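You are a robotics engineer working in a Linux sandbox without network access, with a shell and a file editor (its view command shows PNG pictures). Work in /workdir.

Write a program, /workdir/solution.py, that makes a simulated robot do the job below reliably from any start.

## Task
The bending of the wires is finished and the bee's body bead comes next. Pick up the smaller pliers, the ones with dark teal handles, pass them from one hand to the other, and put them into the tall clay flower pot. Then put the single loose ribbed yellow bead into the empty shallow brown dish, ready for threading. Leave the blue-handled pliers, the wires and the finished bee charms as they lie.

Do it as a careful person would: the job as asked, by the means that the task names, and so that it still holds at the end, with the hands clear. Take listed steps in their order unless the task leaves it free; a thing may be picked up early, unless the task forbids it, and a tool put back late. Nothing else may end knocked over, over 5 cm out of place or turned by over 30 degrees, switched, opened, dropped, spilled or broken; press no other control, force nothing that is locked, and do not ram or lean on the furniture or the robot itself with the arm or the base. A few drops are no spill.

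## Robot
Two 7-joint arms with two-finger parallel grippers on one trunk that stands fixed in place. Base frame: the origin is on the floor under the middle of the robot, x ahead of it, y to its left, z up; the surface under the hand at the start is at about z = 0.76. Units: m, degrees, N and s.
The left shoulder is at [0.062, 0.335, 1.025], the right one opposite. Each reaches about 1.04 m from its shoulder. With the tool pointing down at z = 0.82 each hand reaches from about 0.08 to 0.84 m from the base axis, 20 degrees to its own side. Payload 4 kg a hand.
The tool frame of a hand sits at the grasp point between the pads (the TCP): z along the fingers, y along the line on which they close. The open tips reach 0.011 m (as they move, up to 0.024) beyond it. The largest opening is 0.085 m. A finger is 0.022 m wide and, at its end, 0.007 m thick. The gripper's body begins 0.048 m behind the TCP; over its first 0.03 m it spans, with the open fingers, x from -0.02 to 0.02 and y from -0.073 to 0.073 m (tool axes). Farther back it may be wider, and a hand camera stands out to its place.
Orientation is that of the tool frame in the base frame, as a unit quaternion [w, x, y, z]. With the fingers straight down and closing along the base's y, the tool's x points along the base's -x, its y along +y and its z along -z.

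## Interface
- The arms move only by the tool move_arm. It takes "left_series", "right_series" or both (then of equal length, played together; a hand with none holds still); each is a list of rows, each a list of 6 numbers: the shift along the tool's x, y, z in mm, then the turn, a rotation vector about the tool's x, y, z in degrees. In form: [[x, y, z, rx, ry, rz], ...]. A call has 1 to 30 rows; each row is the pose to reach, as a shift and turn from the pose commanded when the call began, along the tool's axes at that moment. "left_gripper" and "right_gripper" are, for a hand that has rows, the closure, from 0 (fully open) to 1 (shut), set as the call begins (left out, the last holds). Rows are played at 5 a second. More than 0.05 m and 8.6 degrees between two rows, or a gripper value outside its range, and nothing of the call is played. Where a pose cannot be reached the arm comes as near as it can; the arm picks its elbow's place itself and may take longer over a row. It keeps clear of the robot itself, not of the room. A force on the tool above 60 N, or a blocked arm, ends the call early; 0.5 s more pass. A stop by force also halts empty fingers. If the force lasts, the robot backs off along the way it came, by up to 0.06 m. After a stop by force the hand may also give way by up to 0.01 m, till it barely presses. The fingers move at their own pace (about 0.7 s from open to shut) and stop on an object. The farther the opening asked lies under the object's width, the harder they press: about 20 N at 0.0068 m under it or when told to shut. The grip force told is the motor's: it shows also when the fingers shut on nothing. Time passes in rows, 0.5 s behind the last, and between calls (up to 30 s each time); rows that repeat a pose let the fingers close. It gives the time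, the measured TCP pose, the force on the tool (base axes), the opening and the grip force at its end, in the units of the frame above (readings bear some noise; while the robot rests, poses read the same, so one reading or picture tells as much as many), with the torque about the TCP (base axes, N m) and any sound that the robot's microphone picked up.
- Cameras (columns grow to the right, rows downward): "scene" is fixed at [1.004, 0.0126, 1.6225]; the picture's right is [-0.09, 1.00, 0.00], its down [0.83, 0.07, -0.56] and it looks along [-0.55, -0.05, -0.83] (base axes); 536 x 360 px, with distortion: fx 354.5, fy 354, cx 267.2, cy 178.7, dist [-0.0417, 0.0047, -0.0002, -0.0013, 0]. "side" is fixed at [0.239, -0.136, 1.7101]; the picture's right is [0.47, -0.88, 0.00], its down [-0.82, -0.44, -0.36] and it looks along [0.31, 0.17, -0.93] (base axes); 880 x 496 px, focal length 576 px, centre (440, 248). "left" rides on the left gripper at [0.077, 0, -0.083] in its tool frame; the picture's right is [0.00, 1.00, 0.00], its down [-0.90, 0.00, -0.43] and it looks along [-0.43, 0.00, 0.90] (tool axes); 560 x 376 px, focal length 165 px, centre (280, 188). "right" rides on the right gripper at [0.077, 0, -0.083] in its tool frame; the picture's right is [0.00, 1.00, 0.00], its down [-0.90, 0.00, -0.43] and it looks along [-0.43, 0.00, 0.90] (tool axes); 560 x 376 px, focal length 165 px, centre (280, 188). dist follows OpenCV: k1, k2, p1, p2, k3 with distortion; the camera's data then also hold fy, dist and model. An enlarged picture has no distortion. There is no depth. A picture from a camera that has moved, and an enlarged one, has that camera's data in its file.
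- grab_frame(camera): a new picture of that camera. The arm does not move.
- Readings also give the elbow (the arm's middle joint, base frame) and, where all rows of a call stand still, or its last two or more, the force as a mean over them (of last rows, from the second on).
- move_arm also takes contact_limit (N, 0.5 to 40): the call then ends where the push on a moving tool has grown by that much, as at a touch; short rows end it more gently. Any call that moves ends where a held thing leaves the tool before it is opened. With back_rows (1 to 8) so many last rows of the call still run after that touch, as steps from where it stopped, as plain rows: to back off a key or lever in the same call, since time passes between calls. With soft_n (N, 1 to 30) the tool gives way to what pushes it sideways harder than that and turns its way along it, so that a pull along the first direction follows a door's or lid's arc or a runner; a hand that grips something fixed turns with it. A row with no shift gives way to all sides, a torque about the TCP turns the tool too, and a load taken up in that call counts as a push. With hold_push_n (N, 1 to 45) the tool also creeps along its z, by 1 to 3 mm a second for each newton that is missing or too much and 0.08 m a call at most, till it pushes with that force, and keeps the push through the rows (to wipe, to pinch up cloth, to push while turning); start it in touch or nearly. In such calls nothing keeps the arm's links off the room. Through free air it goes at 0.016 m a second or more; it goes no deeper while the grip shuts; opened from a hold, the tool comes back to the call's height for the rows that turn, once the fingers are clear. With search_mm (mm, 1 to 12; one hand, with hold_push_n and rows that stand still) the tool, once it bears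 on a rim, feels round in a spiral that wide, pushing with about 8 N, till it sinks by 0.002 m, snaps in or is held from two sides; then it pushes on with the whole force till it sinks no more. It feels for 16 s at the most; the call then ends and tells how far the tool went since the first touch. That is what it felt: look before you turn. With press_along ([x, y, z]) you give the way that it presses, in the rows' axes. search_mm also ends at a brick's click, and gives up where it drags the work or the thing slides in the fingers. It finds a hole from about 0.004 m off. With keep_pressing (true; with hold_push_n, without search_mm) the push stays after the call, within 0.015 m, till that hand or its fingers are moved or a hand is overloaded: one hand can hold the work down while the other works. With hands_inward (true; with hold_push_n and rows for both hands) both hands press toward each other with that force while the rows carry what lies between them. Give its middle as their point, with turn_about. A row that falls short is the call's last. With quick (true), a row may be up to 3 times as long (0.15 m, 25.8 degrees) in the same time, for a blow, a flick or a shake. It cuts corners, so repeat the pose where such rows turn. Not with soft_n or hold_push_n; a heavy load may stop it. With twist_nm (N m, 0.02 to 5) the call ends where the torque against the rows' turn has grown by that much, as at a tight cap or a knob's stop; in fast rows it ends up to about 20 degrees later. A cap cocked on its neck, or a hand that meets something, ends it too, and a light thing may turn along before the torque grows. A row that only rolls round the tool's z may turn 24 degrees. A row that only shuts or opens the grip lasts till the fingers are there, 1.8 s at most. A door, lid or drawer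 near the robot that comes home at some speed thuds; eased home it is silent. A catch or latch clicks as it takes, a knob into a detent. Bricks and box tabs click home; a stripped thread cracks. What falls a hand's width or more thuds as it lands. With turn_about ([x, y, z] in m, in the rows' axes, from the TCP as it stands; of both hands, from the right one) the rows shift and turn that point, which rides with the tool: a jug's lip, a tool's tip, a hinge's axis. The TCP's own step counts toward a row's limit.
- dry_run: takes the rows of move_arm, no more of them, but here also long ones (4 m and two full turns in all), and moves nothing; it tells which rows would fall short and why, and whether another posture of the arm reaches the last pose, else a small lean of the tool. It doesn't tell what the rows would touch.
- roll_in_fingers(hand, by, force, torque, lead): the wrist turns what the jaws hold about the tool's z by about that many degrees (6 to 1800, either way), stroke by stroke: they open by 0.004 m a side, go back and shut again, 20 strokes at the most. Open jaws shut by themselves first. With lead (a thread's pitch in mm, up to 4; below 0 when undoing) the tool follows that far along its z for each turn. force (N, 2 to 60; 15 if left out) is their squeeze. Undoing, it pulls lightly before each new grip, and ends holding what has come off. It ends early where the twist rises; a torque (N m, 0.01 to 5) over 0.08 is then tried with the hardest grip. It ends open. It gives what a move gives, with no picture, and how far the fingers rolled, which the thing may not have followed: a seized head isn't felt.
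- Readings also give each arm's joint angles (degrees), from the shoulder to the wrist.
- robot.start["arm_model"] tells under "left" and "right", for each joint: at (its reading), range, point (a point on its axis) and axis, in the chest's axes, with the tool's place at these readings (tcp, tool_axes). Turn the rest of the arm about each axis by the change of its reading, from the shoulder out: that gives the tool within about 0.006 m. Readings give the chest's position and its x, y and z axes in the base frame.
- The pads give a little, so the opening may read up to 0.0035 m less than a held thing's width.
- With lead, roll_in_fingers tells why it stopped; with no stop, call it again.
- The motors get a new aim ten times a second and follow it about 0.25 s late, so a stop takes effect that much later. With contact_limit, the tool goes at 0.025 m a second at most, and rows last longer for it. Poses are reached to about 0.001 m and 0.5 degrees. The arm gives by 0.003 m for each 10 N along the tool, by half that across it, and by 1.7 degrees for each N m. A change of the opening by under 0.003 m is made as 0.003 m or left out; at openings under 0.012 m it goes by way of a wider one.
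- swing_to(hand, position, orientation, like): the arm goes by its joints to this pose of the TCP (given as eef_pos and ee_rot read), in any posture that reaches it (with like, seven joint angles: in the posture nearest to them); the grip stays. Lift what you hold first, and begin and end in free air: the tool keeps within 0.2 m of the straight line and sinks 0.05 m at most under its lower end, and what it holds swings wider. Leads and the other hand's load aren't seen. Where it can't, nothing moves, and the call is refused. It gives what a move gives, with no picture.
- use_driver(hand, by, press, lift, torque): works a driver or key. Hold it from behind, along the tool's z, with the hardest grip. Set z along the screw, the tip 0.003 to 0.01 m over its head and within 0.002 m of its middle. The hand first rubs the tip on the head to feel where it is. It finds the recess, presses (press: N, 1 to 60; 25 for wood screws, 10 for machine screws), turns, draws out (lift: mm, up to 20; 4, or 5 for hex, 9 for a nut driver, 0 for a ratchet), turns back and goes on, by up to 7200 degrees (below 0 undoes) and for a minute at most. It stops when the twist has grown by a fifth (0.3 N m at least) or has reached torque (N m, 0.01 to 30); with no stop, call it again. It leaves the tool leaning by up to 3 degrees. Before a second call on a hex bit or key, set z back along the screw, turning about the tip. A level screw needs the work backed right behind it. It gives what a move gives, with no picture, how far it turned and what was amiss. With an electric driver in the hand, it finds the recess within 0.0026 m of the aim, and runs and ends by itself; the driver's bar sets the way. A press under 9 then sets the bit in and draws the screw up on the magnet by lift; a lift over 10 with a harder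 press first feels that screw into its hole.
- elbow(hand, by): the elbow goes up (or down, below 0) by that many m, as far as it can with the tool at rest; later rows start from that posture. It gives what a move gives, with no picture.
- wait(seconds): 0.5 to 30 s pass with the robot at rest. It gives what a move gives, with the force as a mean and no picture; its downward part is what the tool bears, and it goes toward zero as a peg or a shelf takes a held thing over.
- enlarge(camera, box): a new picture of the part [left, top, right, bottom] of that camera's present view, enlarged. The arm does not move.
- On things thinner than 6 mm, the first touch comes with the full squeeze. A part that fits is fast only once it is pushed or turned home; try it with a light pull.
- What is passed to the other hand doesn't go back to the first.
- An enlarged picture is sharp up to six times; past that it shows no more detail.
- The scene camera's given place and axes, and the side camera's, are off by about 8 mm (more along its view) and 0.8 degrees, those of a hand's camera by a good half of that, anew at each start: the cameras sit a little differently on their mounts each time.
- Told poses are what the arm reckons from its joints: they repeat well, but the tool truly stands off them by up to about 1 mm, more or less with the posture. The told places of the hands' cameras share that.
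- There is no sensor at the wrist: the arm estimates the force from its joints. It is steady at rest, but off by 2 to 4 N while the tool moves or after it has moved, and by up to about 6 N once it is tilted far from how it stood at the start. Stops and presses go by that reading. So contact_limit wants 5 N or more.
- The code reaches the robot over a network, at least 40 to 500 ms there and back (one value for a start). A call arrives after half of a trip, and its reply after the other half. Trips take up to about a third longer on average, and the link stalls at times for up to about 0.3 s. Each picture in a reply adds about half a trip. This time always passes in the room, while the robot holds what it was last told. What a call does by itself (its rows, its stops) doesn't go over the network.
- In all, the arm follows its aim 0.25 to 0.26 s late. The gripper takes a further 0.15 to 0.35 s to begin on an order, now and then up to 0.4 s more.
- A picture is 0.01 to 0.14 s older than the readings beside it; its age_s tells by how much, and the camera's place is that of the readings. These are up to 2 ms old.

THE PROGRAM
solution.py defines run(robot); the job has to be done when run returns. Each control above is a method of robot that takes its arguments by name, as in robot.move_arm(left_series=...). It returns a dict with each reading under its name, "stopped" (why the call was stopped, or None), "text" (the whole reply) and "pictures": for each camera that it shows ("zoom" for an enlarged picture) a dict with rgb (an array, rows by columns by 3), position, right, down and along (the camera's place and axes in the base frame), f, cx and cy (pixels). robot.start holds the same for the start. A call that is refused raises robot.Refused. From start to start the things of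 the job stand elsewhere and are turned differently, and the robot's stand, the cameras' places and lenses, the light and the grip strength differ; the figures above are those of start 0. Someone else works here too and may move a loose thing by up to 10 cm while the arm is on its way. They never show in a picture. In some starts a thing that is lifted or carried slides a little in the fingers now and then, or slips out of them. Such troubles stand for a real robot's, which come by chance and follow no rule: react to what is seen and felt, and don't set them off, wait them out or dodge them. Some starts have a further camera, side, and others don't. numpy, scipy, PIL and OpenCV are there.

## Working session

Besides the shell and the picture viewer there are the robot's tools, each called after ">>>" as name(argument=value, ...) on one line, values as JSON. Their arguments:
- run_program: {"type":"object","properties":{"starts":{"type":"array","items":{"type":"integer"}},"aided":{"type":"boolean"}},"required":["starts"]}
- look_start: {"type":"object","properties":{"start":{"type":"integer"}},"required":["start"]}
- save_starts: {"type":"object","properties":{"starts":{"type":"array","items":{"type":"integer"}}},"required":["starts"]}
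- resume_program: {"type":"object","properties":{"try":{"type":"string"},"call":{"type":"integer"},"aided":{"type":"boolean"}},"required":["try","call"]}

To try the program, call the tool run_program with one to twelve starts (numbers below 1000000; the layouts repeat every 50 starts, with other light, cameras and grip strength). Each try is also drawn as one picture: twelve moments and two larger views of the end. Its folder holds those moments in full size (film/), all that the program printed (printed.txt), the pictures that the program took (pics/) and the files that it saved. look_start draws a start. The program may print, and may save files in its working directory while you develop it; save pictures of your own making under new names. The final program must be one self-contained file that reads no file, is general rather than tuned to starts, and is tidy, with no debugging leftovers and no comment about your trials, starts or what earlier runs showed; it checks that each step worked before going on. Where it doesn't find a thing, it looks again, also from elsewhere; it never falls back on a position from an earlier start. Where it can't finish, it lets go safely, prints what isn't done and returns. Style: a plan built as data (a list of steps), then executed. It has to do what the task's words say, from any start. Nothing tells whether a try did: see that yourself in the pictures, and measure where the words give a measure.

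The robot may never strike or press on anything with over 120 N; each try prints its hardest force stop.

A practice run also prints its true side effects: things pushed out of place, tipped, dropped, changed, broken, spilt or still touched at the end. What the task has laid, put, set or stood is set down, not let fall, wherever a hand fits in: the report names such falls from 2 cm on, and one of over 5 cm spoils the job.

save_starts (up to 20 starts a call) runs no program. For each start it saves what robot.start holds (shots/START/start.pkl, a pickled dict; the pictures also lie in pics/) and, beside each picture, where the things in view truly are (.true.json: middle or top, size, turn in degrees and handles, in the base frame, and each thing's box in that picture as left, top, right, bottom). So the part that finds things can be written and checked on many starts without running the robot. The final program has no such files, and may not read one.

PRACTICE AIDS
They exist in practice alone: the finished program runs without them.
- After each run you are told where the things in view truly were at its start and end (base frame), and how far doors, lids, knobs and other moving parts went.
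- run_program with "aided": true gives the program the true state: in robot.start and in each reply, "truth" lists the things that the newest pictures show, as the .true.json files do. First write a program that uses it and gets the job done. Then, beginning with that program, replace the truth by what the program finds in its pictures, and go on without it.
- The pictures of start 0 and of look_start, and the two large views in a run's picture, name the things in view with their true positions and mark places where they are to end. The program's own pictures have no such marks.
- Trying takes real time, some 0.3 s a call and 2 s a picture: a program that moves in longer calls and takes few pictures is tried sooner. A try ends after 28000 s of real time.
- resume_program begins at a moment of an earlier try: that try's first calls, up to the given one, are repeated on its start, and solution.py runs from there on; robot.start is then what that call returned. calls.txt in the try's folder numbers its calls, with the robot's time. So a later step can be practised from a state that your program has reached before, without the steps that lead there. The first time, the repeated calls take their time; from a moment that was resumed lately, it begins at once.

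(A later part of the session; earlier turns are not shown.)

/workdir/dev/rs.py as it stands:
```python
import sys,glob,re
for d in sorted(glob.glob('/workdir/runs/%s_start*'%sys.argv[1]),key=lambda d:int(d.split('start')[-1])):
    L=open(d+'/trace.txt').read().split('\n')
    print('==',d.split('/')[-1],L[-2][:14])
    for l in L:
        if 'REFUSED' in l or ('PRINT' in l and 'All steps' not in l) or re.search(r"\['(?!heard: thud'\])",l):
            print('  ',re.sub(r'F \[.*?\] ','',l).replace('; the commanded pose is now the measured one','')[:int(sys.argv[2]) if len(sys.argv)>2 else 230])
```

>>> run_program(starts=[4,5,6,8,9,10,11,12,13,14,15,17], aided=true)

```text
start 4: the program ran to its end; ended at 149 s after 72 calls; force stops 0; side effects: none; picture: runs/010_start4/film.png
truly, at the start (base frame, m): round nose pliers middle [0.729, -0.085, 0.764], turned 86.0 degrees; clay plant pot middle [0.573, 0.1, 0.816], turned -6.0 degrees; ribbed bead middle [0.742, 0.02, 0.766], turned -41.0 degrees; bead dish middle [0.558, -0.243, 0.771], turned -68.0 degrees
truly, at the end (base frame, m): round nose pliers middle [0.57, 0.114, 0.823], turned -79.0 degrees; clay plant pot middle [0.573, 0.1, 0.816], turned -6.0 degrees; ribbed bead middle [0.56, -0.243, 0.77], turned -45.0 degrees; bead dish middle [0.558, -0.243, 0.771], turned -68.0 degrees; vise jaw middle [0.429, 0.72, 0.824], slid to 0.01 (shut 0.0, open 0.03); order card middle [0.5, -0.668, 0.76], turned -2.0 degrees; rubber stamp middle [0.605, -0.672, 0.799], turned -10.0 degrees; vise crank middle [0.378, 0.72, 0.792], turned to 900.0 degrees (shut 0.0, open 2690.0); pliers handle middle [0.599, 0.111, 0.837], turned to 22.6 degrees (shut 0.0, open 23.0); wing dish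 middle [0.755, 0.475, 0.771], turned -90.0 degrees
truly, parts that move: vise jaw slides from 0 (shut) to 30 (open) mm: 10 at the start, 10 to 10 on the way, 10 at the end; vise crank turns from 0 (shut) to 2690 (open) degrees: 900 at the start, 900 to 900 on the way, 900 at the end; pliers handle turns from 0 (shut) to 23 (open) degrees: 22.6 at the start, 22.6 to 22.6 on the way, 22.6 at the end; pliers handle turns from 0 (shut) to 34 (open) degrees: 0 at the start, 0 to 0 on the way, 0 at the end; pliers handle turns from 0 (shut) to 23 (open) degrees: 22.6 at the start, 22.6 to 22.6 on the way, 22.6 at the end; pliers handle turns from 0 (shut) to 23 (open) degrees: 22.6 at the start, 22.6 to 22.6 on the way, 22.6 at the end; pliers handle turns from 0 (shut) to 23 (open) degrees: 22.6 at the start, 22.6 to 22.6 on the way, 22.6 at the end; stock drawer slides from 0 (shut) to 320 (open) mm: 0 at the start, 0 to 0 on the way, 0 at the end
pick up the teal pliers: the fingers did not close on the teal pliers as they should
All steps are done.
t=149 calls=72

start 5: the program ran to its end; ended at 128 s after 61 calls; force stops 0; side effects: none; picture: runs/010_start5/film.png
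truly, at the start (base frame, m): round nose pliers middle [0.806, -0.127, 0.764], turned 159.0 degrees; clay plant pot middle [0.713, 0.182, 0.816], turned 38.0 degrees; ribbed bead middle [0.764, -0.216, 0.766], turned 101.0 degrees; bead dish middle [0.543, 0.06, 0.771], turned -103.0 degrees
truly, at the end (base frame, m): round nose pliers middle [0.703, 0.19, 0.82], turned -87.0 degrees; clay plant pot middle [0.713, 0.182, 0.816], turned 38.0 degrees; ribbed bead middle [0.543, 0.059, 0.77], turned 131.0 degrees; bead dish middle [0.543, 0.06, 0.771], turned -103.0 degrees; order card middle [0.55, -0.618, 0.76], turned -2.0 degrees; rubber stamp middle [0.655, -0.622, 0.799], turned -10.0 degrees; vise jaw middle [0.479, 0.77, 0.824], slid to 0.01 (shut 0.0, open 0.03); pliers handle middle [0.733, 0.188, 0.83], turned to 22.6 degrees (shut 0.0, open 23.0); vise crank middle [0.428, 0.77, 0.792], turned to 900.0 degrees (shut 0.0, open 2690.0)
truly, parts that move: vise jaw slides from 0 (shut) to 30 (open) mm: 10 at the start, 10 to 10 on the way, 10 at the end; vise crank turns from 0 (shut) to 2690 (open) degrees: 900 at the start, 900 to 900 on the way, 900 at the end; pliers handle turns from 0 (shut) to 23 (open) degrees: 22.6 at the start, 22.6 to 22.6 on the way, 22.6 at the end; pliers handle turns from 0 (shut) to 34 (open) degrees: 0 at the start, 0 to 0 on the way, 0 at the end; stock drawer slides from 0 (shut) to 320 (open) mm: 0 at the start, 0 to 0 on the way, 0 at the end; pliers handle turns from 0 (shut) to 23 (open) degrees: -0 at the start, -0 to -0 on the way, -0 at the end; pliers handle turns from 0 (shut) to 23 (open) degrees: -0 at the start, -0 to 22.6 on the way, 22.6 at the end; pliers handle turns from 0 (shut) to 23 (open) degrees: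 22.6 at the start, 22.6 to 22.6 on the way, 22.6 at the end
All steps are done.
t=128 calls=61

start 6: the program ran to its end; ended at 184 s after 96 calls; force stops 0; side effects: none; picture: runs/010_start6/film.png
truly, at the start (base frame, m): round nose pliers middle [0.82, -0.156, 0.764], turned 146.0 degrees; clay plant pot middle [0.533, 0.225, 0.816], turned -103.0 degrees; ribbed bead middle [0.745, 0.003, 0.766], turned 103.0 degrees; bead dish middle [0.646, -0.285, 0.771], turned -146.0 degrees
truly, at the end (base frame, m): round nose pliers middle [0.551, 0.222, 0.822], turned -134.0 degrees; clay plant pot middle [0.533, 0.225, 0.816], turned -103.0 degrees; ribbed bead middle [0.647, -0.285, 0.77], turned 140.0 degrees; bead dish middle [0.646, -0.285, 0.771], turned -146.0 degrees; pliers handle middle [0.528, 0.243, 0.831], turned to 22.6 degrees (shut 0.0, open 23.0); order card middle [0.55, -0.618, 0.76], turned -2.0 degrees; rubber stamp middle [0.655, -0.622, 0.799], turned -10.0 degrees; vise jaw middle [0.479, 0.77, 0.824], slid to 0.01 (shut 0.0, open 0.03); vise crank middle [0.428, 0.77, 0.792], turned to 900.0 degrees (shut 0.0, open 2690.0)
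truly, parts that move: vise jaw slides from 0 (shut) to 30 (open) mm: 10 at the start, 10 to 10 on the way, 10 at the end; vise crank turns from 0 (shut) to 2690 (open) degrees: 900 at the start, 900 to 900 on the way, 900 at the end; pliers handle turns from 0 (shut) to 23 (open) degrees: 22.6 at the start, 22.6 to 22.6 on the way, 22.6 at the end; pliers handle turns from 0 (shut) to 34 (open) degrees: 0 at the start, 0 to 0 on the way, 0 at the end; stock drawer slides from 0 (shut) to 320 (open) mm: 0 at the start, 0 to 0 on the way, 0 at the end; pliers handle turns from 0 (shut) to 23 (open) degrees: -0 at the start, -0 to -0 on the way, -0 at the end; pliers handle turns from 0 (shut) to 23 (open) degrees: 22.6 at the start, 22.6 to 22.6 on the way, 22.6 at the end; pliers handle turns from 0 (shut) to 23 (open) degrees: 22.6 at the start, 22.6 to 22.6 on the way, 22.6 at the end
pass the pliers to the other hand: it slipped out of the right hand
pick up the teal pliers: the fingers did not close on the teal pliers as they should
pick up the teal pliers: the fingers did not close on the teal pliers as they should
All steps are done.
t=184 calls=96

start 8: the program ran to its end; ended at 154 s after 71 calls; force stops 0; side effects: none; picture: runs/010_start8/film.png
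truly, at the start (base frame, m): round nose pliers middle [0.729, -0.153, 0.764], turned -176.0 degrees; clay plant pot middle [0.554, 0.28, 0.816], turned 163.0 degrees; ribbed bead middle [0.87, -0.223, 0.766], turned -49.0 degrees; bead dish middle [0.528, -0.073, 0.771], turned -31.0 degrees
truly, at the end (base frame, m): round nose pliers middle [0.553, 0.297, 0.824], turned -83.0 degrees; clay plant pot middle [0.554, 0.28, 0.816], turned 163.0 degrees; ribbed bead middle [0.528, -0.079, 0.77], turned 88.0 degrees; bead dish middle [0.528, -0.073, 0.771], turned -31.0 degrees; pliers handle middle [0.581, 0.291, 0.838], turned to 22.6 degrees (shut 0.0, open 23.0); order card middle [0.5, -0.618, 0.76], turned -2.0 degrees; rubber stamp middle [0.605, -0.622, 0.799], turned -10.0 degrees; vise jaw middle [0.429, 0.77, 0.824], slid to 0.01 (shut 0.0, open 0.03); pair of wings middle [0.736, 0.524, 0.765], turned -87.0 degrees; wing dish middle [0.755, 0.525, 0.771], turned -90.0 degrees; pair of wings middle [0.755, 0.527, 0.765], turned -94.0 degrees
truly, parts that move: vise jaw slides from 0 (shut) to 30 (open) mm: 10 at the start, 10 to 10 on the way, 10 at the end; pliers handle turns from 0 (shut) to 23 (open) degrees: 22.6 at the start, 22.6 to 22.6 on the way, 22.6 at the end; pliers handle turns from 0 (shut) to 34 (open) degrees: 0 at the start, 0 to 0 on the way, 0 at the end; stock drawer slides from 0 (shut) to 320 (open) mm: 0 at the start, 0 to 0 on the way, 0 at the end; pliers handle turns from 0 (shut) to 23 (open) degrees: 22.6 at the start, 22.6 to 22.6 on the way, 22.6 at the end; pliers handle turns from 0 (shut) to 23 (open) degrees: 22.6 at the start, 22.6 to 22.6 on the way, 22.6 at the end; pliers handle turns from 0 (shut) to 23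 (open) degrees: 22.6 at the start, 22.6 to 22.6 on the way, 22.6 at the end; pliers handle turns from 0 (shut) to 23 (open) degrees: 22.6 at the start, -0 to 22.6 on the way, -0 at the end
pick up the teal pliers: the fingers did not close on the teal pliers as they should
All steps are done.
t=154 calls=71

start 9: the program ran to its end; ended at 142 s after 59 calls; force stops 0; side effects: none; picture: runs/010_start9/film.png
truly, at the start (base frame, m): round nose pliers middle [0.749, -0.242, 0.764], turned -41.0 degrees; clay plant pot middle [0.687, 0.055, 0.816], turned -167.0 degrees; ribbed bead middle [0.836, -0.123, 0.766], turned -162.0 degrees; bead dish middle [0.506, -0.178, 0.771], turned -66.0 degrees
truly, at the end (base frame, m): round nose pliers middle [0.679, 0.062, 0.82], turned -78.0 degrees; clay plant pot middle [0.687, 0.055, 0.816], turned -167.0 degrees; ribbed bead middle [0.502, -0.18, 0.77], turned -164.0 degrees; bead dish middle [0.506, -0.178, 0.771], turned -66.0 degrees; order card middle [0.5, -0.618, 0.76], turned -2.0 degrees; rubber stamp middle [0.605, -0.622, 0.799], turned -10.0 degrees; vise jaw middle [0.429, 0.77, 0.824], slid to 0.01 (shut 0.0, open 0.03); wing dish middle [0.755, 0.525, 0.771], turned -90.0 degrees
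truly, parts that move: vise jaw slides from 0 (shut) to 30 (open) mm: 10 at the start, 10 to 10 on the way, 10 at the end; pliers handle turns from 0 (shut) to 23 (open) degrees: 22.6 at the start, -0 to 22.6 on the way, 22.6 at the end; stock drawer slides from 0 (shut) to 320 (open) mm: 0 at the start, 0 to 0 on the way, 0 at the end; pliers handle turns from 0 (shut) to 23 (open) degrees: -0 at the start, -0 to -0 on the way, -0 at the end; pliers handle turns from 0 (shut) to 34 (open) degrees: 0 at the start, 0 to 0 on the way, 0 at the end; pliers handle turns from 0 (shut) to 23 (open) degrees: 22.6 at the start, 22.6 to 22.6 on the way, 22.6 at the end; pliers handle turns from 0 (shut) to 23 (open) degrees: 22.6 at the start, 22.6 to 22.6 on the way, 22.6 at the end; pliers handle turns from 0 (shut) to 23 (open) degrees: 22.6 at the start, 22.6 to 22.6 on the way, 22.6 at the end
All steps are done.
t=142 calls=59

start 10: the program ran to its end; ended at 135 s after 59 calls; force stops 0; side effects: none; picture: runs/010_start10/film.png
truly, at the start (base frame, m): round nose pliers middle [0.714, -0.314, 0.764], turned -35.0 degrees; clay plant pot middle [0.483, 0.223, 0.816], turned -79.0 degrees; ribbed bead middle [0.814, -0.176, 0.766], turned 0.0 degrees; bead dish middle [0.643, -0.042, 0.771], turned -169.0 degrees
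truly, at the end (base frame, m): round nose pliers middle [0.499, 0.217, 0.821], turned -144.0 degrees; clay plant pot middle [0.483, 0.223, 0.816], turned -79.0 degrees; ribbed bead middle [0.641, -0.045, 0.77], turned 26.0 degrees; bead dish middle [0.643, -0.042, 0.771], turned -169.0 degrees; pliers handle middle [0.48, 0.241, 0.83], turned to 22.6 degrees (shut 0.0, open 23.0); vise jaw middle [0.429, 0.72, 0.824], slid to 0.01 (shut 0.0, open 0.03); order card middle [0.5, -0.668, 0.76], turned -2.0 degrees; rubber stamp middle [0.605, -0.672, 0.799], turned -10.0 degrees; vise crank middle [0.378, 0.72, 0.792], turned to 900.0 degrees (shut 0.0, open 2690.0); pair of wings middle [0.736, 0.474, 0.765], turned -87.0 degrees; wing dish middle [0.755, 0.475, 0.771], turned -90.0 degrees; pair of wings middle [0.755, 0.477, 0.765], turned -94.0 degrees; pair of wings middle [0.774, 0.475, 0.765], turned -84.0 degrees
truly, parts that move: vise jaw slides from 0 (shut) to 30 (open) mm: 10 at the start, 10 to 10 on the way, 10 at the end; vise crank turns from 0 (shut) to 2690 (open) degrees: 900 at the start, 900 to 900 on the way, 900 at the end; pliers handle turns from 0 (shut) to 23 (open) degrees: 22.6 at the start, -0 to 22.6 on the way, 22.6 at the end; stock drawer slides from 0 (shut) to 320 (open) mm: 0 at the start, 0 to 0 on the way, 0 at the end; pliers handle turns from 0 (shut) to 23 (open) degrees: -0 at the start, -0 to -0 on the way, -0 at the end; pliers handle turns from 0 (shut) to 34 (open) degrees: 0 at the start, 0 to 0 on the way, 0 at the end; pliers handle turns from 0 (shut) to 23 (open) degrees: -0 at the start, -0 to -0 on the way, -0 at the end; pliers handle turns from 0 (shut) to 23 (open) degrees: 22.6 at the start, 22.6 to 22.6 on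 the way, 22.6 at the end
All steps are done.
t=135 calls=59

start 11: the program ran to its end; ended at 137 s after 61 calls; force stops 0; side effects: none; picture: runs/010_start11/film.png
truly, at the start (base frame, m): round nose pliers middle [0.85, -0.146, 0.764], turned -175.0 degrees; clay plant pot middle [0.681, 0.18, 0.816], turned -23.0 degrees; ribbed bead middle [0.7, -0.185, 0.766], turned -141.0 degrees; bead dish middle [0.544, -0.045, 0.771], turned 62.0 degrees
truly, at the end (base frame, m): round nose pliers middle [0.687, 0.197, 0.824], turned -93.0 degrees; clay plant pot middle [0.681, 0.18, 0.816], turned -23.0 degrees; ribbed bead middle [0.544, -0.042, 0.77], turned -159.0 degrees; bead dish middle [0.544, -0.045, 0.771], turned 62.0 degrees; vise jaw middle [0.429, 0.72, 0.824], slid to 0.01 (shut 0.0, open 0.03); order card middle [0.5, -0.668, 0.76], turned -2.0 degrees; rubber stamp middle [0.605, -0.672, 0.799], turned -10.0 degrees; vise crank middle [0.378, 0.72, 0.792], turned to 900.0 degrees (shut 0.0, open 2690.0); pliers handle middle [0.712, 0.183, 0.839], turned to 22.6 degrees (shut 0.0, open 23.0); pair of wings middle [0.736, 0.474, 0.765], turned -87.0 degrees; wing dish middle [0.755, 0.475, 0.771], turned -90.0 degrees; pair of wings middle [0.755, 0.477, 0.765], turned -94.0 degrees
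truly, parts that move: vise jaw slides from 0 (shut) to 30 (open) mm: 10 at the start, 10 to 10 on the way, 10 at the end; vise crank turns from 0 (shut) to 2690 (open) degrees: 900 at the start, 900 to 900 on the way, 900 at the end; pliers handle turns from 0 (shut) to 23 (open) degrees: 22.6 at the start, 22.6 to 22.6 on the way, 22.6 at the end; pliers handle turns from 0 (shut) to 34 (open) degrees: 0 at the start, 0 to 0 on the way, 0 at the end; pliers handle turns from 0 (shut) to 23 (open) degrees: -0 at the start, -0 to -0 on the way, -0 at the end; pliers handle turns from 0 (shut) to 23 (open) degrees: -0 at the start, -0 to 22.6 on the way, 22.6 at the end; stock drawer slides from 0 (shut) to 320 (open) mm: 0 at the start, 0 to 0 on the way, 0 at the end; pliers handle turns from 0 (shut) to 23 (open) degrees: 22.6 at the start, 22.6 to 22.6 on the way, 22.6 at the end
All steps are done.
t=137 calls=61

start 12: the program ran to its end; ended at 211 s after 113 calls; force stops 0; side effects: none; picture: runs/010_start12/film.png
truly, at the start (base frame, m): round nose pliers middle [0.915, -0.123, 0.764], turned -18.0 degrees; clay plant pot middle [0.568, -0.006, 0.816], turned 125.0 degrees; ribbed bead middle [0.78, 0.018, 0.766], turned 7.0 degrees; bead dish middle [0.573, -0.24, 0.771], turned -151.0 degrees
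truly, at the end (base frame, m): round nose pliers middle [0.569, 0.009, 0.823], turned -98.0 degrees; clay plant pot middle [0.568, -0.006, 0.816], turned 125.0 degrees; ribbed bead middle [0.553, -0.214, 0.77], turned 44.0 degrees; bead dish middle [0.573, -0.24, 0.771], turned -151.0 degrees; order card middle [0.55, -0.618, 0.76], turned -2.0 degrees; rubber stamp middle [0.655, -0.622, 0.799], turned -10.0 degrees; vise jaw middle [0.479, 0.77, 0.824], slid to 0.01 (shut 0.0, open 0.03); vise crank middle [0.428, 0.77, 0.792], turned to 900.0 degrees (shut 0.0, open 2690.0)
truly, parts that move: vise jaw slides from 0 (shut) to 30 (open) mm: 10 at the start, 10 to 10 on the way, 10 at the end; vise crank turns from 0 (shut) to 2690 (open) degrees: 900 at the start, 900 to 900 on the way, 900 at the end; pliers handle turns from 0 (shut) to 23 (open) degrees: 22.6 at the start, 22.6 to 22.6 on the way, 22.6 at the end; pliers handle turns from 0 (shut) to 34 (open) degrees: 0 at the start, 0 to 0 on the way, 0 at the end; scale tare button slides from 0 (shut) to 2 (open) mm: -0 at the start, -0 to -0 on the way, -0 at the end; pliers handle turns from 0 (shut) to 23 (open) degrees: 22.6 at the start, 22.6 to 22.6 on the way, 22.6 at the end; pliers handle turns from 0 (shut) to 23 (open) degrees: 22.6 at the start, 22.6 to 22.6 on the way, 22.6 at the end; pliers handle turns from 0 (shut) to 23 (open) degrees: 22.6 at the start, 22.6 to 22.6 on the way, 22.6 at the end
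bring the pliers within easy reach: it slipped out of the right hand
pick up the teal pliers: the fingers did not close on the teal pliers as they should
pass the pliers to the other hand: it slipped out of the right hand
All steps are done.
t=211 calls=113

start 13: the program ran to its end; ended at 130 s after 62 calls; force stops 0; side effects: none; picture: runs/010_start13/film.png
truly, at the start (base frame, m): round nose pliers middle [0.792, -0.183, 0.764], turned 123.0 degrees; clay plant pot middle [0.326, 0.161, 0.816], turned 92.0 degrees; ribbed bead middle [0.714, -0.07, 0.766], turned -68.0 degrees; bead dish middle [0.486, -0.192, 0.771], turned 150.0 degrees; bee charm middle [0.569, -0.377, 0.765], turned -55.0 degrees; bee charm middle [0.576, -0.519, 0.765], turned -42.0 degrees; amber bead middle [0.695, -0.382, 0.77], turned -78.0 degrees; amber bead middle [0.702, -0.358, 0.77], turned 10.0 degrees; bead dish middle [0.71, -0.375, 0.771], turned -90.0 degrees; round bead middle [0.677, -0.471, 0.77], turned -80.0 degrees; amber bead middle [0.726, -0.361, 0.77], turned -70.0 degrees; rubber stamp middle [0.405, -0.622, 0.799], turned -10.0 degrees; round bead middle [0.671, -0.495, 0.77], turned -21.0 degrees; amber bead middle [0.723, -0.39, 0.77], turned -140.0 degrees; round bead middle [0.702, -0.467, 0.77], turned 55.0 degrees; round bead middle [0.692, -0.487, 0.77], turned -39.0 degrees
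truly, at the end (base frame, m): round nose pliers middle [0.323, 0.178, 0.824], turned -93.0 degrees; clay plant pot middle [0.326, 0.161, 0.816], turned 92.0 degrees; ribbed bead middle [0.487, -0.196, 0.77], turned 18.0 degrees; bead dish middle [0.486, -0.192, 0.771], turned 150.0 degrees; pair of wings middle [0.536, 0.524, 0.765], turned -87.0 degrees; wing dish middle [0.555, 0.525, 0.771], turned -90.0 degrees; bee charm middle [0.569, -0.377, 0.765], turned -55.0 degrees; pair of wings middle [0.555, 0.527, 0.765], turned -94.0 degrees; pair of wings middle [0.574, 0.525, 0.765], turned -84.0 degrees; bee charm middle [0.576, -0.519, 0.765], turned -42.0 degrees; rubber stamp middle [0.405, -0.622, 0.799], turned -10.0 degrees; pliers handle middle [0.351, 0.17, 0.836], turned to 22.6 degrees (shut 0.0, open 23.0); round bead middle [0.677, -0.471, 0.77], turned -80.0 degrees; round bead middle [0.671, -0.495, 0.77], turned -21.0 degrees; amber bead middle [0.695, -0.382, 0.77], turned -78.0 degrees; round bead middle [0.692, -0.487, 0.77], turned -39.0 degrees
truly, parts that move: punch lever turns from 0 (shut) to 24 (open) degrees: -0 at the start, -0 to -0 on the way, -0 at the end; punch drawer slides from 0 (shut) to 50 (open) mm: 0 at the start, 0 to 0 on the way, 0 at the end; pliers handle turns from 0 (shut) to 23 (open) degrees: 22.6 at the start, 22.6 to 22.6 on the way, 22.6 at the end; scale tare button slides from 0 (shut) to 2 (open) mm: -0 at the start, -0 to -0 on the way, -0 at the end; pliers handle turns from 0 (shut) to 34 (open) degrees: 0 at the start, 0 to 0 on the way, 0 at the end; pliers handle turns from 0 (shut) to 23 (open) degrees: -0 at the start, -0 to -0 on the way, -0 at the end; pliers handle turns from 0 (shut) to 23 (open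) degrees: -0 at the start, -0 to -0 on the way, -0 at the end; pliers handle turns from 0 (shut) to 23 (open) degrees: -0 at the start, -0 to -0 on the way, -0 at the end
All steps are done.
t=130 calls=62

start 14: the program ran to its end; ended at 135 s after 61 calls; force stops 0; side effects: none; picture: runs/010_start14/film.png
truly, at the start (base frame, m): round nose pliers middle [0.865, -0.194, 0.764], turned -132.0 degrees; clay plant pot middle [0.524, 0.105, 0.816], turned -129.0 degrees; ribbed bead middle [0.652, -0.018, 0.766], turned -85.0 degrees; bead dish middle [0.437, -0.105, 0.771], turned 95.0 degrees
truly, at the end (base frame, m): round nose pliers middle [0.516, 0.113, 0.82], turned -90.0 degrees; clay plant pot middle [0.524, 0.105, 0.816], turned -129.0 degrees; ribbed bead middle [0.436, -0.105, 0.77], turned -148.0 degrees; bead dish middle [0.437, -0.105, 0.771], turned 95.0 degrees; rubber stamp middle [0.555, -0.622, 0.799], turned -10.0 degrees; order card middle [0.45, -0.618, 0.76], turned -2.0 degrees; pliers handle middle [0.546, 0.109, 0.831], turned to 22.6 degrees (shut 0.0, open 23.0); wing dish middle [0.705, 0.525, 0.771], turned -90.0 degrees; bee charm middle [0.719, -0.377, 0.765], turned -55.0 degrees; bee charm middle [0.726, -0.519, 0.765], turned -42.0 degrees; vise jaw middle [0.379, 0.77, 0.824], slid to 0.01 (shut 0.0, open 0.03); ink pad middle [0.525, -0.735, 0.768], turned -90.0 degrees
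truly, parts that move: vise jaw slides from 0 (shut) to 30 (open) mm: 10 at the start, 10 to 10 on the way, 10 at the end; pliers handle turns from 0 (shut) to 23 (open) degrees: 22.6 at the start, 22.6 to 22.6 on the way, 22.6 at the end; pliers handle turns from 0 (shut) to 34 (open) degrees: 0 at the start, 0 to 0 on the way, 0 at the end; pliers handle turns from 0 (shut) to 23 (open) degrees: 22.6 at the start, -0 to 22.6 on the way, 22.6 at the end; scale tare button slides from 0 (shut) to 2 (open) mm: -0 at the start, -0 to -0 on the way, -0 at the end; pliers handle turns from 0 (shut) to 23 (open) degrees: -0 at the start, -0 to -0 on the way, -0 at the end; stock drawer slides from 0 (shut) to 320 (open) mm: 0 at the start, 0 to 0 on the way, 0 at the end; pliers handle turns from 0 (shut) to 23 (open) degrees: -0 at the start, -0 to -0 on the way, -0 at the end
All steps are done.
t=135 calls=61

start 15: the program ran to its end; ended at 172 s after 82 calls; force stops 0; side effects: none; picture: runs/010_start15/film.png
truly, at the start (base frame, m): round nose pliers middle [0.701, -0.152, 0.764], turned -75.0 degrees; clay plant pot middle [0.558, 0.114, 0.816], turned 12.0 degrees; ribbed bead middle [0.736, -0.018, 0.766], turned -119.0 degrees; bead dish middle [0.546, -0.089, 0.771], turned 7.0 degrees
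truly, at the end (base frame, m): round nose pliers middle [0.556, 0.134, 0.825], turned -82.0 degrees; clay plant pot middle [0.558, 0.114, 0.816], turned 12.0 degrees; ribbed bead middle [0.546, -0.09, 0.77], turned -158.0 degrees; bead dish middle [0.546, -0.089, 0.771], turned 7.0 degrees; rubber stamp middle [0.555, -0.572, 0.799], turned -10.0 degrees; order card middle [0.45, -0.568, 0.76], turned -2.0 degrees; pliers handle middle [0.584, 0.127, 0.838], turned to 22.6 degrees (shut 0.0, open 23.0); ink pad middle [0.525, -0.685, 0.768], turned -90.0 degrees; pair of wings middle [0.686, 0.574, 0.765], turned -87.0 degrees; bee charm middle [0.726, -0.469, 0.765], turned -42.0 degrees; wing dish middle [0.705, 0.575, 0.771], turned -90.0 degrees; pair of wings middle [0.705, 0.577, 0.765], turned -94.0 degrees; bee charm middle [0.719, -0.327, 0.765], turned -55.0 degrees; pair of wings middle [0.724, 0.575, 0.765], turned -84.0 degrees
truly, parts that move: pliers handle turns from 0 (shut) to 23 (open) degrees: 22.6 at the start, 22.6 to 22.6 on the way, 22.6 at the end; pliers handle turns from 0 (shut) to 34 (open) degrees: 0 at the start, 0 to 0 on the way, 0 at the end; pliers handle turns from 0 (shut) to 23 (open) degrees: 22.6 at the start, 22.6 to 22.6 on the way, 22.6 at the end; stock drawer slides from 0 (shut) to 320 (open) mm: 0 at the start, 0 to 0 on the way, 0 at the end; pliers handle turns from 0 (shut) to 23 (open) degrees: 22.6 at the start, 22.6 to 22.6 on the way, 22.6 at the end; pliers handle turns from 0 (shut) to 23 (open) degrees: 22.6 at the start, 22.6 to 22.6 on the way, 22.6 at the end; pliers handle turns from 0 (shut) to 23 (open) degrees: 22.6 at the start, 0 to 22.6 on the way, 22.6 at the end; pliers handle turns from 0 (shut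) to 23 (open) degrees: -0 at the start, -0 to -0 on the way, -0 at the end
pick up the teal pliers: the teal pliers did not stay in place
pass the pliers to the other hand: it slipped out of the right hand
All steps are done.
t=172 calls=82

start 17: the program ran to its end; ended at 139 s after 65 calls; force stops 0; side effects: none; picture: runs/010_start17/film.png
truly, at the start (base frame, m): round nose pliers middle [0.762, -0.115, 0.764], turned -98.0 degrees; clay plant pot middle [0.444, 0.266, 0.816], turned 174.0 degrees; ribbed bead middle [0.679, 0.001, 0.766], turned -143.0 degrees; bead dish middle [0.467, -0.108, 0.771], turned -45.0 degrees
truly, at the end (base frame, m): round nose pliers middle [0.432, 0.28, 0.824], turned -55.0 degrees; clay plant pot middle [0.444, 0.266, 0.816], turned 174.0 degrees; ribbed bead middle [0.457, -0.115, 0.77], turned -61.0 degrees; bead dish middle [0.467, -0.108, 0.771], turned -45.0 degrees; pliers handle middle [0.46, 0.289, 0.837], turned to 22.6 degrees (shut 0.0, open 23.0); rubber stamp middle [0.555, -0.572, 0.799], turned -10.0 degrees; order card middle [0.45, -0.568, 0.76], turned -2.0 degrees; ink pad middle [0.525, -0.685, 0.768], turned -90.0 degrees; pair of wings middle [0.686, 0.574, 0.765], turned -87.0 degrees; bee charm middle [0.726, -0.469, 0.765], turned -42.0 degrees; wing dish middle [0.705, 0.575, 0.771], turned -90.0 degrees; pair of wings middle [0.705, 0.577, 0.765], turned -94.0 degrees; bee charm middle [0.719, -0.327, 0.765], turned -55.0 degrees; pair of wings middle [0.724, 0.575, 0.765], turned -84.0 degrees
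truly, parts that move: pliers handle turns from 0 (shut) to 23 (open) degrees: 22.6 at the start, 22.6 to 22.6 on the way, 22.6 at the end; pliers handle turns from 0 (shut) to 34 (open) degrees: 0 at the start, 0 to 0 on the way, 0 at the end; pliers handle turns from 0 (shut) to 23 (open) degrees: 22.6 at the start, 22.6 to 22.6 on the way, 22.6 at the end; pliers handle turns from 0 (shut) to 23 (open) degrees: 22.6 at the start, 22.6 to 22.6 on the way, 22.6 at the end; pliers handle turns from 0 (shut) to 23 (open) degrees: 22.6 at the start, 22.6 to 22.6 on the way, 22.6 at the end; pliers handle turns from 0 (shut) to 23 (open) degrees: 22.6 at the start, -0 to 22.6 on the way, 22.6 at the end; pliers handle turns from 0 (shut) to 23 (open) degrees: -0 at the start, -0 to -0 on the way, -0 at the end; pliers handle turns from 0 (shut) to 23 (open) degrees: 22.6 at the start, 22.6 to 22.6 on the way, 22.6 at the end
pick up the teal pliers: the teal pliers did not stay in place
All steps are done.
t=139 calls=65
```

```bash
cd /workdir; python3 dev/rs.py 010 200; for s in 4 6 8 12; do echo "== $s"; grep -h "grasp \|gripped\|teal pliers \[" runs/010_start$s/trace.txt | grep -v "spot\|note" | sed 's/Site(point=array//; s/, width.*cost=[0-9.]*)//' | cut -c1-150; done
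```

```text
== 010_start4 [ 149.0 #72] P
   [  33.2 #15] PRINT pick up the teal pliers: the fingers did not close on the teal pliers as they should
== 010_start5 [ 127.8 #61] P
== 010_start6 [ 184.4 #96] P
   [  35.1 #16]   . move_arm right 30 [0.7762, -0.1421, 0.9435] o 0.0 [30, 58, 20, 38, 7, 72, -65] ['heard: thud', 'stopped in row 9 (right hand): the held thing left the tool']
   [  36.4 #17] PRINT pass the pliers to the other hand: it slipped out of the right hand
   [  55.0 #29]   . move_arm right 5 [0.8481, -0.1463, 0.7926] o 0.0 [22, 75, 17, 26, -2, 63, -41] ['stopped in row 2 (right hand): the held thing left the tool']
   [  55.0 #29] PRINT pick up the teal pliers: the fingers did not close on the teal pliers as they should
   [  70.3 #39] PRINT pick up the teal pliers: the fingers did not close on the teal pliers as they should
== 010_start8 [ 154.2 #71] P
   [  33.2 #15] PRINT pick up the teal pliers: the fingers did not close on the teal pliers as they should
== 010_start9 [ 142.2 #59] P
== 010_start10 [ 134.8 #59] P
   [  57.8 #25]   . move_arm right 4 [0.5345, -0.2285, 0.9609] o 0.0436 [-18, 71, -45, 40, -5, 118, -58] ['right hand out of reach, approached as far as the arm can: row 2 (row 2: joint 6 at its end (1 i
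== 010_start11 [ 137.0 #61] P
== 010_start12 [ 211.0 #113] 
   [  34.5 #16]   . move_arm right 25 [0.8855, -0.1216, 0.8816] o 0.0 [20, 64, 8, 38, 5, 46, -21] ['stopped in row 4 (right hand): the held thing left the tool']
   [  35.8 #17] PRINT bring the pliers within easy reach: it slipped out of the right hand
   [  80.9 #42] PRINT pick up the teal pliers: the fingers did not close on the teal pliers as they should
   [ 102.3 #55]   . move_arm right 20 [0.5535, -0.3677, 0.9392] o 0.0 [-17, 31, -18, 86, 8, 63, 58] ['heard: thud', 'stopped in row 7 (right hand): the held thing left the tool']
   [ 103.6 #56] PRINT pass the pliers to the other hand: it slipped out of the right hand
== 010_start13 [ 129.5 #62] P
== 010_start14 [ 134.7 #61] P
== 010_start15 [ 172.3 #82] P
   [  28.5 #12] PRINT pick up the teal pliers: the teal pliers did not stay in place
   [  47.0 #22]   . move_arm right 18 [0.7912, -0.1674, 0.8766] o 0.0 [24, 69, 15, 22, 7, 82, -72] ['heard: thud', 'stopped in row 4 (right hand): the held thing left the tool']
   [  48.4 #23] PRINT pass the pliers to the other hand: it slipped out of the right hand
== 010_start17 [ 138.7 #65] P
   [  27.7 #12] PRINT pick up the teal pliers: the teal pliers did not stay in place
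== 4
[  22.4 #9]     teal pliers [ 0.7204 -0.0643  0.765 ] 75 1.0 hinge [ 2. -1. -1.] handle [-55. -13.  -0.] half [-30.  16.  -1.] axis [-0.01 -0.   -1.  
[  22.4 #10] grasp right ([0., 0., 0.]), along=0.0 6 0.0425 0 6.000000000000001 0.11183783064186217
[  26.8 #12]     teal pliers [ 0.7095 -0.0593  0.7651] 77 1.0 hinge [ 8. 52. -1.] handle [-43.  26.  -0.] half [-26.  59.  -1.] axis [-0.01 -0.   -1. 
[  33.2 #15] gripped 0.0 [0.0004 0.0004 0.0004]
[  40.7 #19]     teal pliers [ 0.6247 -0.0339  0.765 ] 115 1.0 hinge [ 1. -3. -1.] handle [-56. -14.  -0.] half [-31.  14.  -1.] axis [-0.01 -0.01 -1.
[  42.8 #21]     teal pliers [ 0.626  -0.0324  0.765 ] 114 1.0 hinge [-0. -1. -1.] handle [-57. -13.  -0.] half [-32.  15.  -1.] axis [-0.01 -0.01 -1.
[  42.8 #22] grasp right ([0., 0., 0.]), along=0.0 22 0.0425 -4 22.0 0.8678447145867975
[  48.6 #24]     teal pliers [ 0.6278 -0.0329  0.7651] 114 1.0 hinge [ 1.  0. -1.] handle [-56. -11.  -0.] half [-31.  17.  -1.] axis [-0.01 -0.   -1.
[  54.6 #27] gripped 0.0144 [-0.0005  0.0005 -0.0002]
[ 117.1 #56] grasp left ([0., 0., 0.]), along=0.0 12 0.0305 -8 -11.999999999999998 1.5607119960876494
[ 127.3 #61] gripped 0.012 [-0.0008  0.0005 -0.0002]
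== 6
[  21.6 #9]     teal pliers [ 0.7939 -0.1523  0.765 ] 135 1.0 hinge [-2. -4. -1.] handle [-59. -14.  -0.] half [-34.  14.  -1.] axis [-0.01  0.   -1. 
[  21.6 #10] grasp right ([0., 0., 0.]), along=0.0 30 0.0425 -4 -29.999999999999993 1.3811970107141953
[  26.5 #12]     teal pliers [ 0.7958 -0.15    0.765 ] 135 1.0 hinge [-2. -1. -1.] handle [-60. -11.  -0.] half [-34.  17.  -1.] axis [-0.01  0.   -1.
[  32.6 #15] gripped 0.0144 [-0.0008 -0.0001  0.0001]
[  45.8 #23]     teal pliers [ 0.8475 -0.1514  0.765 ] -30 1.0 hinge [ 4.  4. -1.] handle [-53.  14.  -0.] half [-27. -14.  -0.] axis [0.01 0.   1.  ]
[  45.8 #24] grasp right ([0., 0., 0.]), along=0.0 22 0.050499999999999996 8 21.999999999999996 1.1424457389786604
[  49.5 #26]     teal pliers [ 0.8495 -0.1482  0.765 ] -28 1.0 hinge [ 4.  0. -1.] handle [-53.  11.  -0.] half [-28. -17.  -0.] axis [0.01 0.   1.  ]
[  55.0 #29] gripped 0.0 [0.0012 0.0009 0.0056]
[  60.9 #33]     teal pliers [ 0.8479 -0.1476  0.765 ] -23 1.0 hinge [ 4.  4. -1.] handle [-53.  14.  -0.] half [-27. -14.  -0.] axis [0.01 0.   1.  ]
[  60.9 #34] grasp right ([0., 0., 0.]), along=0.0 22 0.050499999999999996 8 22.0 3.8587338391553976
[  64.5 #36]     teal pliers [ 0.8489 -0.1489  0.765 ] -24 1.0 hinge [ 5. -4. -1.] handle [-51.   9.  -0.] half [-27. -21.  -0.] axis [ 0.01 -0.01  1.
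[  70.3 #39] gripped 0.0 [ 0.0004  0.0001 -0.0002]
[  77.0 #43]     teal pliers [ 0.8087 -0.234   0.765 ] -112 1.0 hinge [-2.  2. -1.] handle [-58.  15.   0.] half [-34. -14.  -0.] axis [ 0.01 -0.01  1
[  78.9 #45]     teal pliers [ 0.8069 -0.2327  0.765 ] -114 1.0 hinge [-1.  4. -1.] handle [-58.  15.  -0.] half [-33. -13.  -0.] axis [ 0.01 -0.01  1
[  78.9 #46] grasp right ([0., 0., 0.]), along=0.0 22 0.0425 0 -22.0 0.3860255761048422
[  83.5 #48]     teal pliers [ 0.8092 -0.2326  0.765 ] -114 1.0 hinge [-0.  2. -1.] handle [-57.  13.  -0.] half [-32. -15.  -0.] axis [ 0.01 -0.01  1
[  89.6 #51] gripped 0.0144 [-0.0002  0.0002  0.    ]
[ 148.5 #80] grasp left ([0., 0., 0.]), along=0.0 22 0.0305 0 -22.0 0.331178161922786
[ 163.0 #86] gripped 0.0115 [-0.0005  0.0008 -0.0004]
== 8
[  23.4 #9]     teal pliers [ 0.7103 -0.162   0.765 ] 172 1.0 hinge [ 1.  1. -1.] handle [-56. -11.  -0.] half [-31.  18.  -1.] axis [-0.01 -0.   -1. 
[  23.4 #10] grasp right ([0., 0., 0.]), along=0.0 0 0.050499999999999996 8 0.0 0.2850368330713811
[  26.9 #12]     teal pliers [ 0.7102 -0.1619  0.7651] 173 1.0 hinge [ 1.  1. -1.] handle [-56. -10.  -0.] half [-30.  18.  -1.] axis [-0.01 -0.   -1.
[  33.2 #15] gripped 0.0083 [0.     0.0002 0.0001]
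[  39.9 #19]     teal pliers [ 0.6855 -0.1596  0.765 ] -151 1.0 hinge [ 2. -0. -1.] handle [-55. -11.  -0.] half [-30.  16.  -1.] axis [-0.01 -0.   -1
[  39.9 #20] grasp right ([0., 0., 0.]), along=0.0 0 0.0425 4 0.0 0.48370978456842445
[  43.5 #22]     teal pliers [ 0.685  -0.1584  0.7651] -150 1.0 hinge [ 2.  1. -1.] handle [-55. -10.  -0.] half [-30.  18.  -1.] axis [-0.01 -0.   -1
[  50.1 #25] gripped 0.0152 [ 0.0001 -0.0003  0.    ]
[ 115.3 #54] grasp right ([0., 0., 0.]), along=0.0 42 0.0305 8 -42.0 1.4023973294907472
[ 126.5 #59] gripped 0.0116 [ 0.0002 -0.0002  0.0003]
== 12
[  22.4 #9]     teal pliers [ 0.9359 -0.1219  0.765 ] -30 1.0 hinge [ 1.  2. -1.] handle [-55. -10.  -0.] half [-31.  18.  -1.] axis [-0.01  0.   -1. 
[  22.4 #10] grasp right ([-0.038, -0.023,  0.   ]), along=29.0 34 0.0296 0 29.280205021266557 1.5714446453769315
[  25.8 #12]     teal pliers [ 0.9359 -0.1197  0.7651] -29 1.0 hinge [ 2. -0. -1.] handle [-54. -11.  -0.] half [-30.  16.  -1.] axis [-0.01  0.   -1.
[  32.0 #15] gripped 0.0088 [0.     0.0002 0.0001]
[  47.3 #24]     teal pliers [ 0.9276 -0.1253  0.765 ] -30 1.0 hinge [ 1.  1. -1.] handle [-56. -11.  -0.] half [-31.  18.  -1.] axis [-0.01  0.   -1.
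[  47.3 #25] grasp right ([-0.038, -0.023,  0.   ]), along=29.0 30 0.0296 0 25.93236477613326 1.4831675266559046
[  50.4 #27]     teal pliers [ 0.9275 -0.1232  0.7651] -29 1.0 hinge [ 2. -1. -1.] handle [-55. -12.  -0.] half [-30.  17.  -1.] axis [-0.01  0.   -1.
[  55.9 #30] gripped 0.0088 [-0.0002  0.0004 -0.0003]
[  71.3 #36]     teal pliers [ 0.6752 -0.4017  0.765 ] -31 1.0 hinge [ 2. -0. -1.] handle [-54. -10.  -0.] half [-29.  17.  -1.] axis [-0.01  0.   -1.
[  71.3 #37] grasp right ([0., 0., 0.]), along=0.0 0 0.0425 -4 0.0 0.2469652124363411
[  74.7 #39]     teal pliers [ 0.675  -0.4017  0.7651] -32 1.0 hinge [-4. -7. -1.] handle [-62.  -9.  -0.] half [-32.  15.  -1.] axis [-0.01  0.   -1.
[  80.9 #42] gripped 0.0 [ 0.0001 -0.0004 -0.0005]
[  87.8 #46]     teal pliers [ 0.5585 -0.3884  0.765 ] -121 1.0 hinge [-1.  1. -1.] handle [-59. -10.  -0.] half [-33.  18.  -1.] axis [-0.01  0.01 -1
[  89.8 #48]     teal pliers [ 0.5592 -0.3884  0.7651] -121 1.0 hinge [-1.  0. -1.] handle [-58. -11.  -0.] half [-33.  17.  -1.] axis [-0.01  0.   -1
[  89.8 #49] grasp right ([0., 0., 0.]), along=0.0 0 0.0425 0 0.0 0.6272483600887808
[  94.3 #51]     teal pliers [ 0.5601 -0.3876  0.7652] -120 1.0 hinge [ 0.  0. -1.] handle [-57. -10.  -0.] half [-32.  17.  -1.] axis [-0.01  0.   -1
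[ 100.3 #54] gripped 0.0144 [ 0.     -0.0007  0.0002]
[ 111.5 #62]     teal pliers [ 0.4857 -0.46    0.765 ] -144 1.0 hinge [-0.  2. -1.] handle [-57. -11.  -0.] half [-32.  18.  -1.] axis [-0.01 -0.   -1
[ 111.5 #63] grasp right ([0., 0., 0.]), along=0.0 0 0.0425 0 0.0 0.09064278196945819
[ 115.7 #65]     teal pliers [ 0.4856 -0.4602  0.7652] -144 1.0 hinge [-1.  1. -1.] handle [-57. -10.  -0.] half [-32.  18.  -1.] axis [-0.01 -0.   -1
[ 121.8 #68] gripped 0.0144 [-0.0002  0.0001 -0.0005]
[ 179.8 #97] grasp left ([0., 0., 0.]), along=90.0 30 0.0395 8 -1.1006688518308534e-16 2.8081013509101624
[ 190.1 #102] gripped 0.0204 [ 0.0005 -0.0003  0.0003]
```

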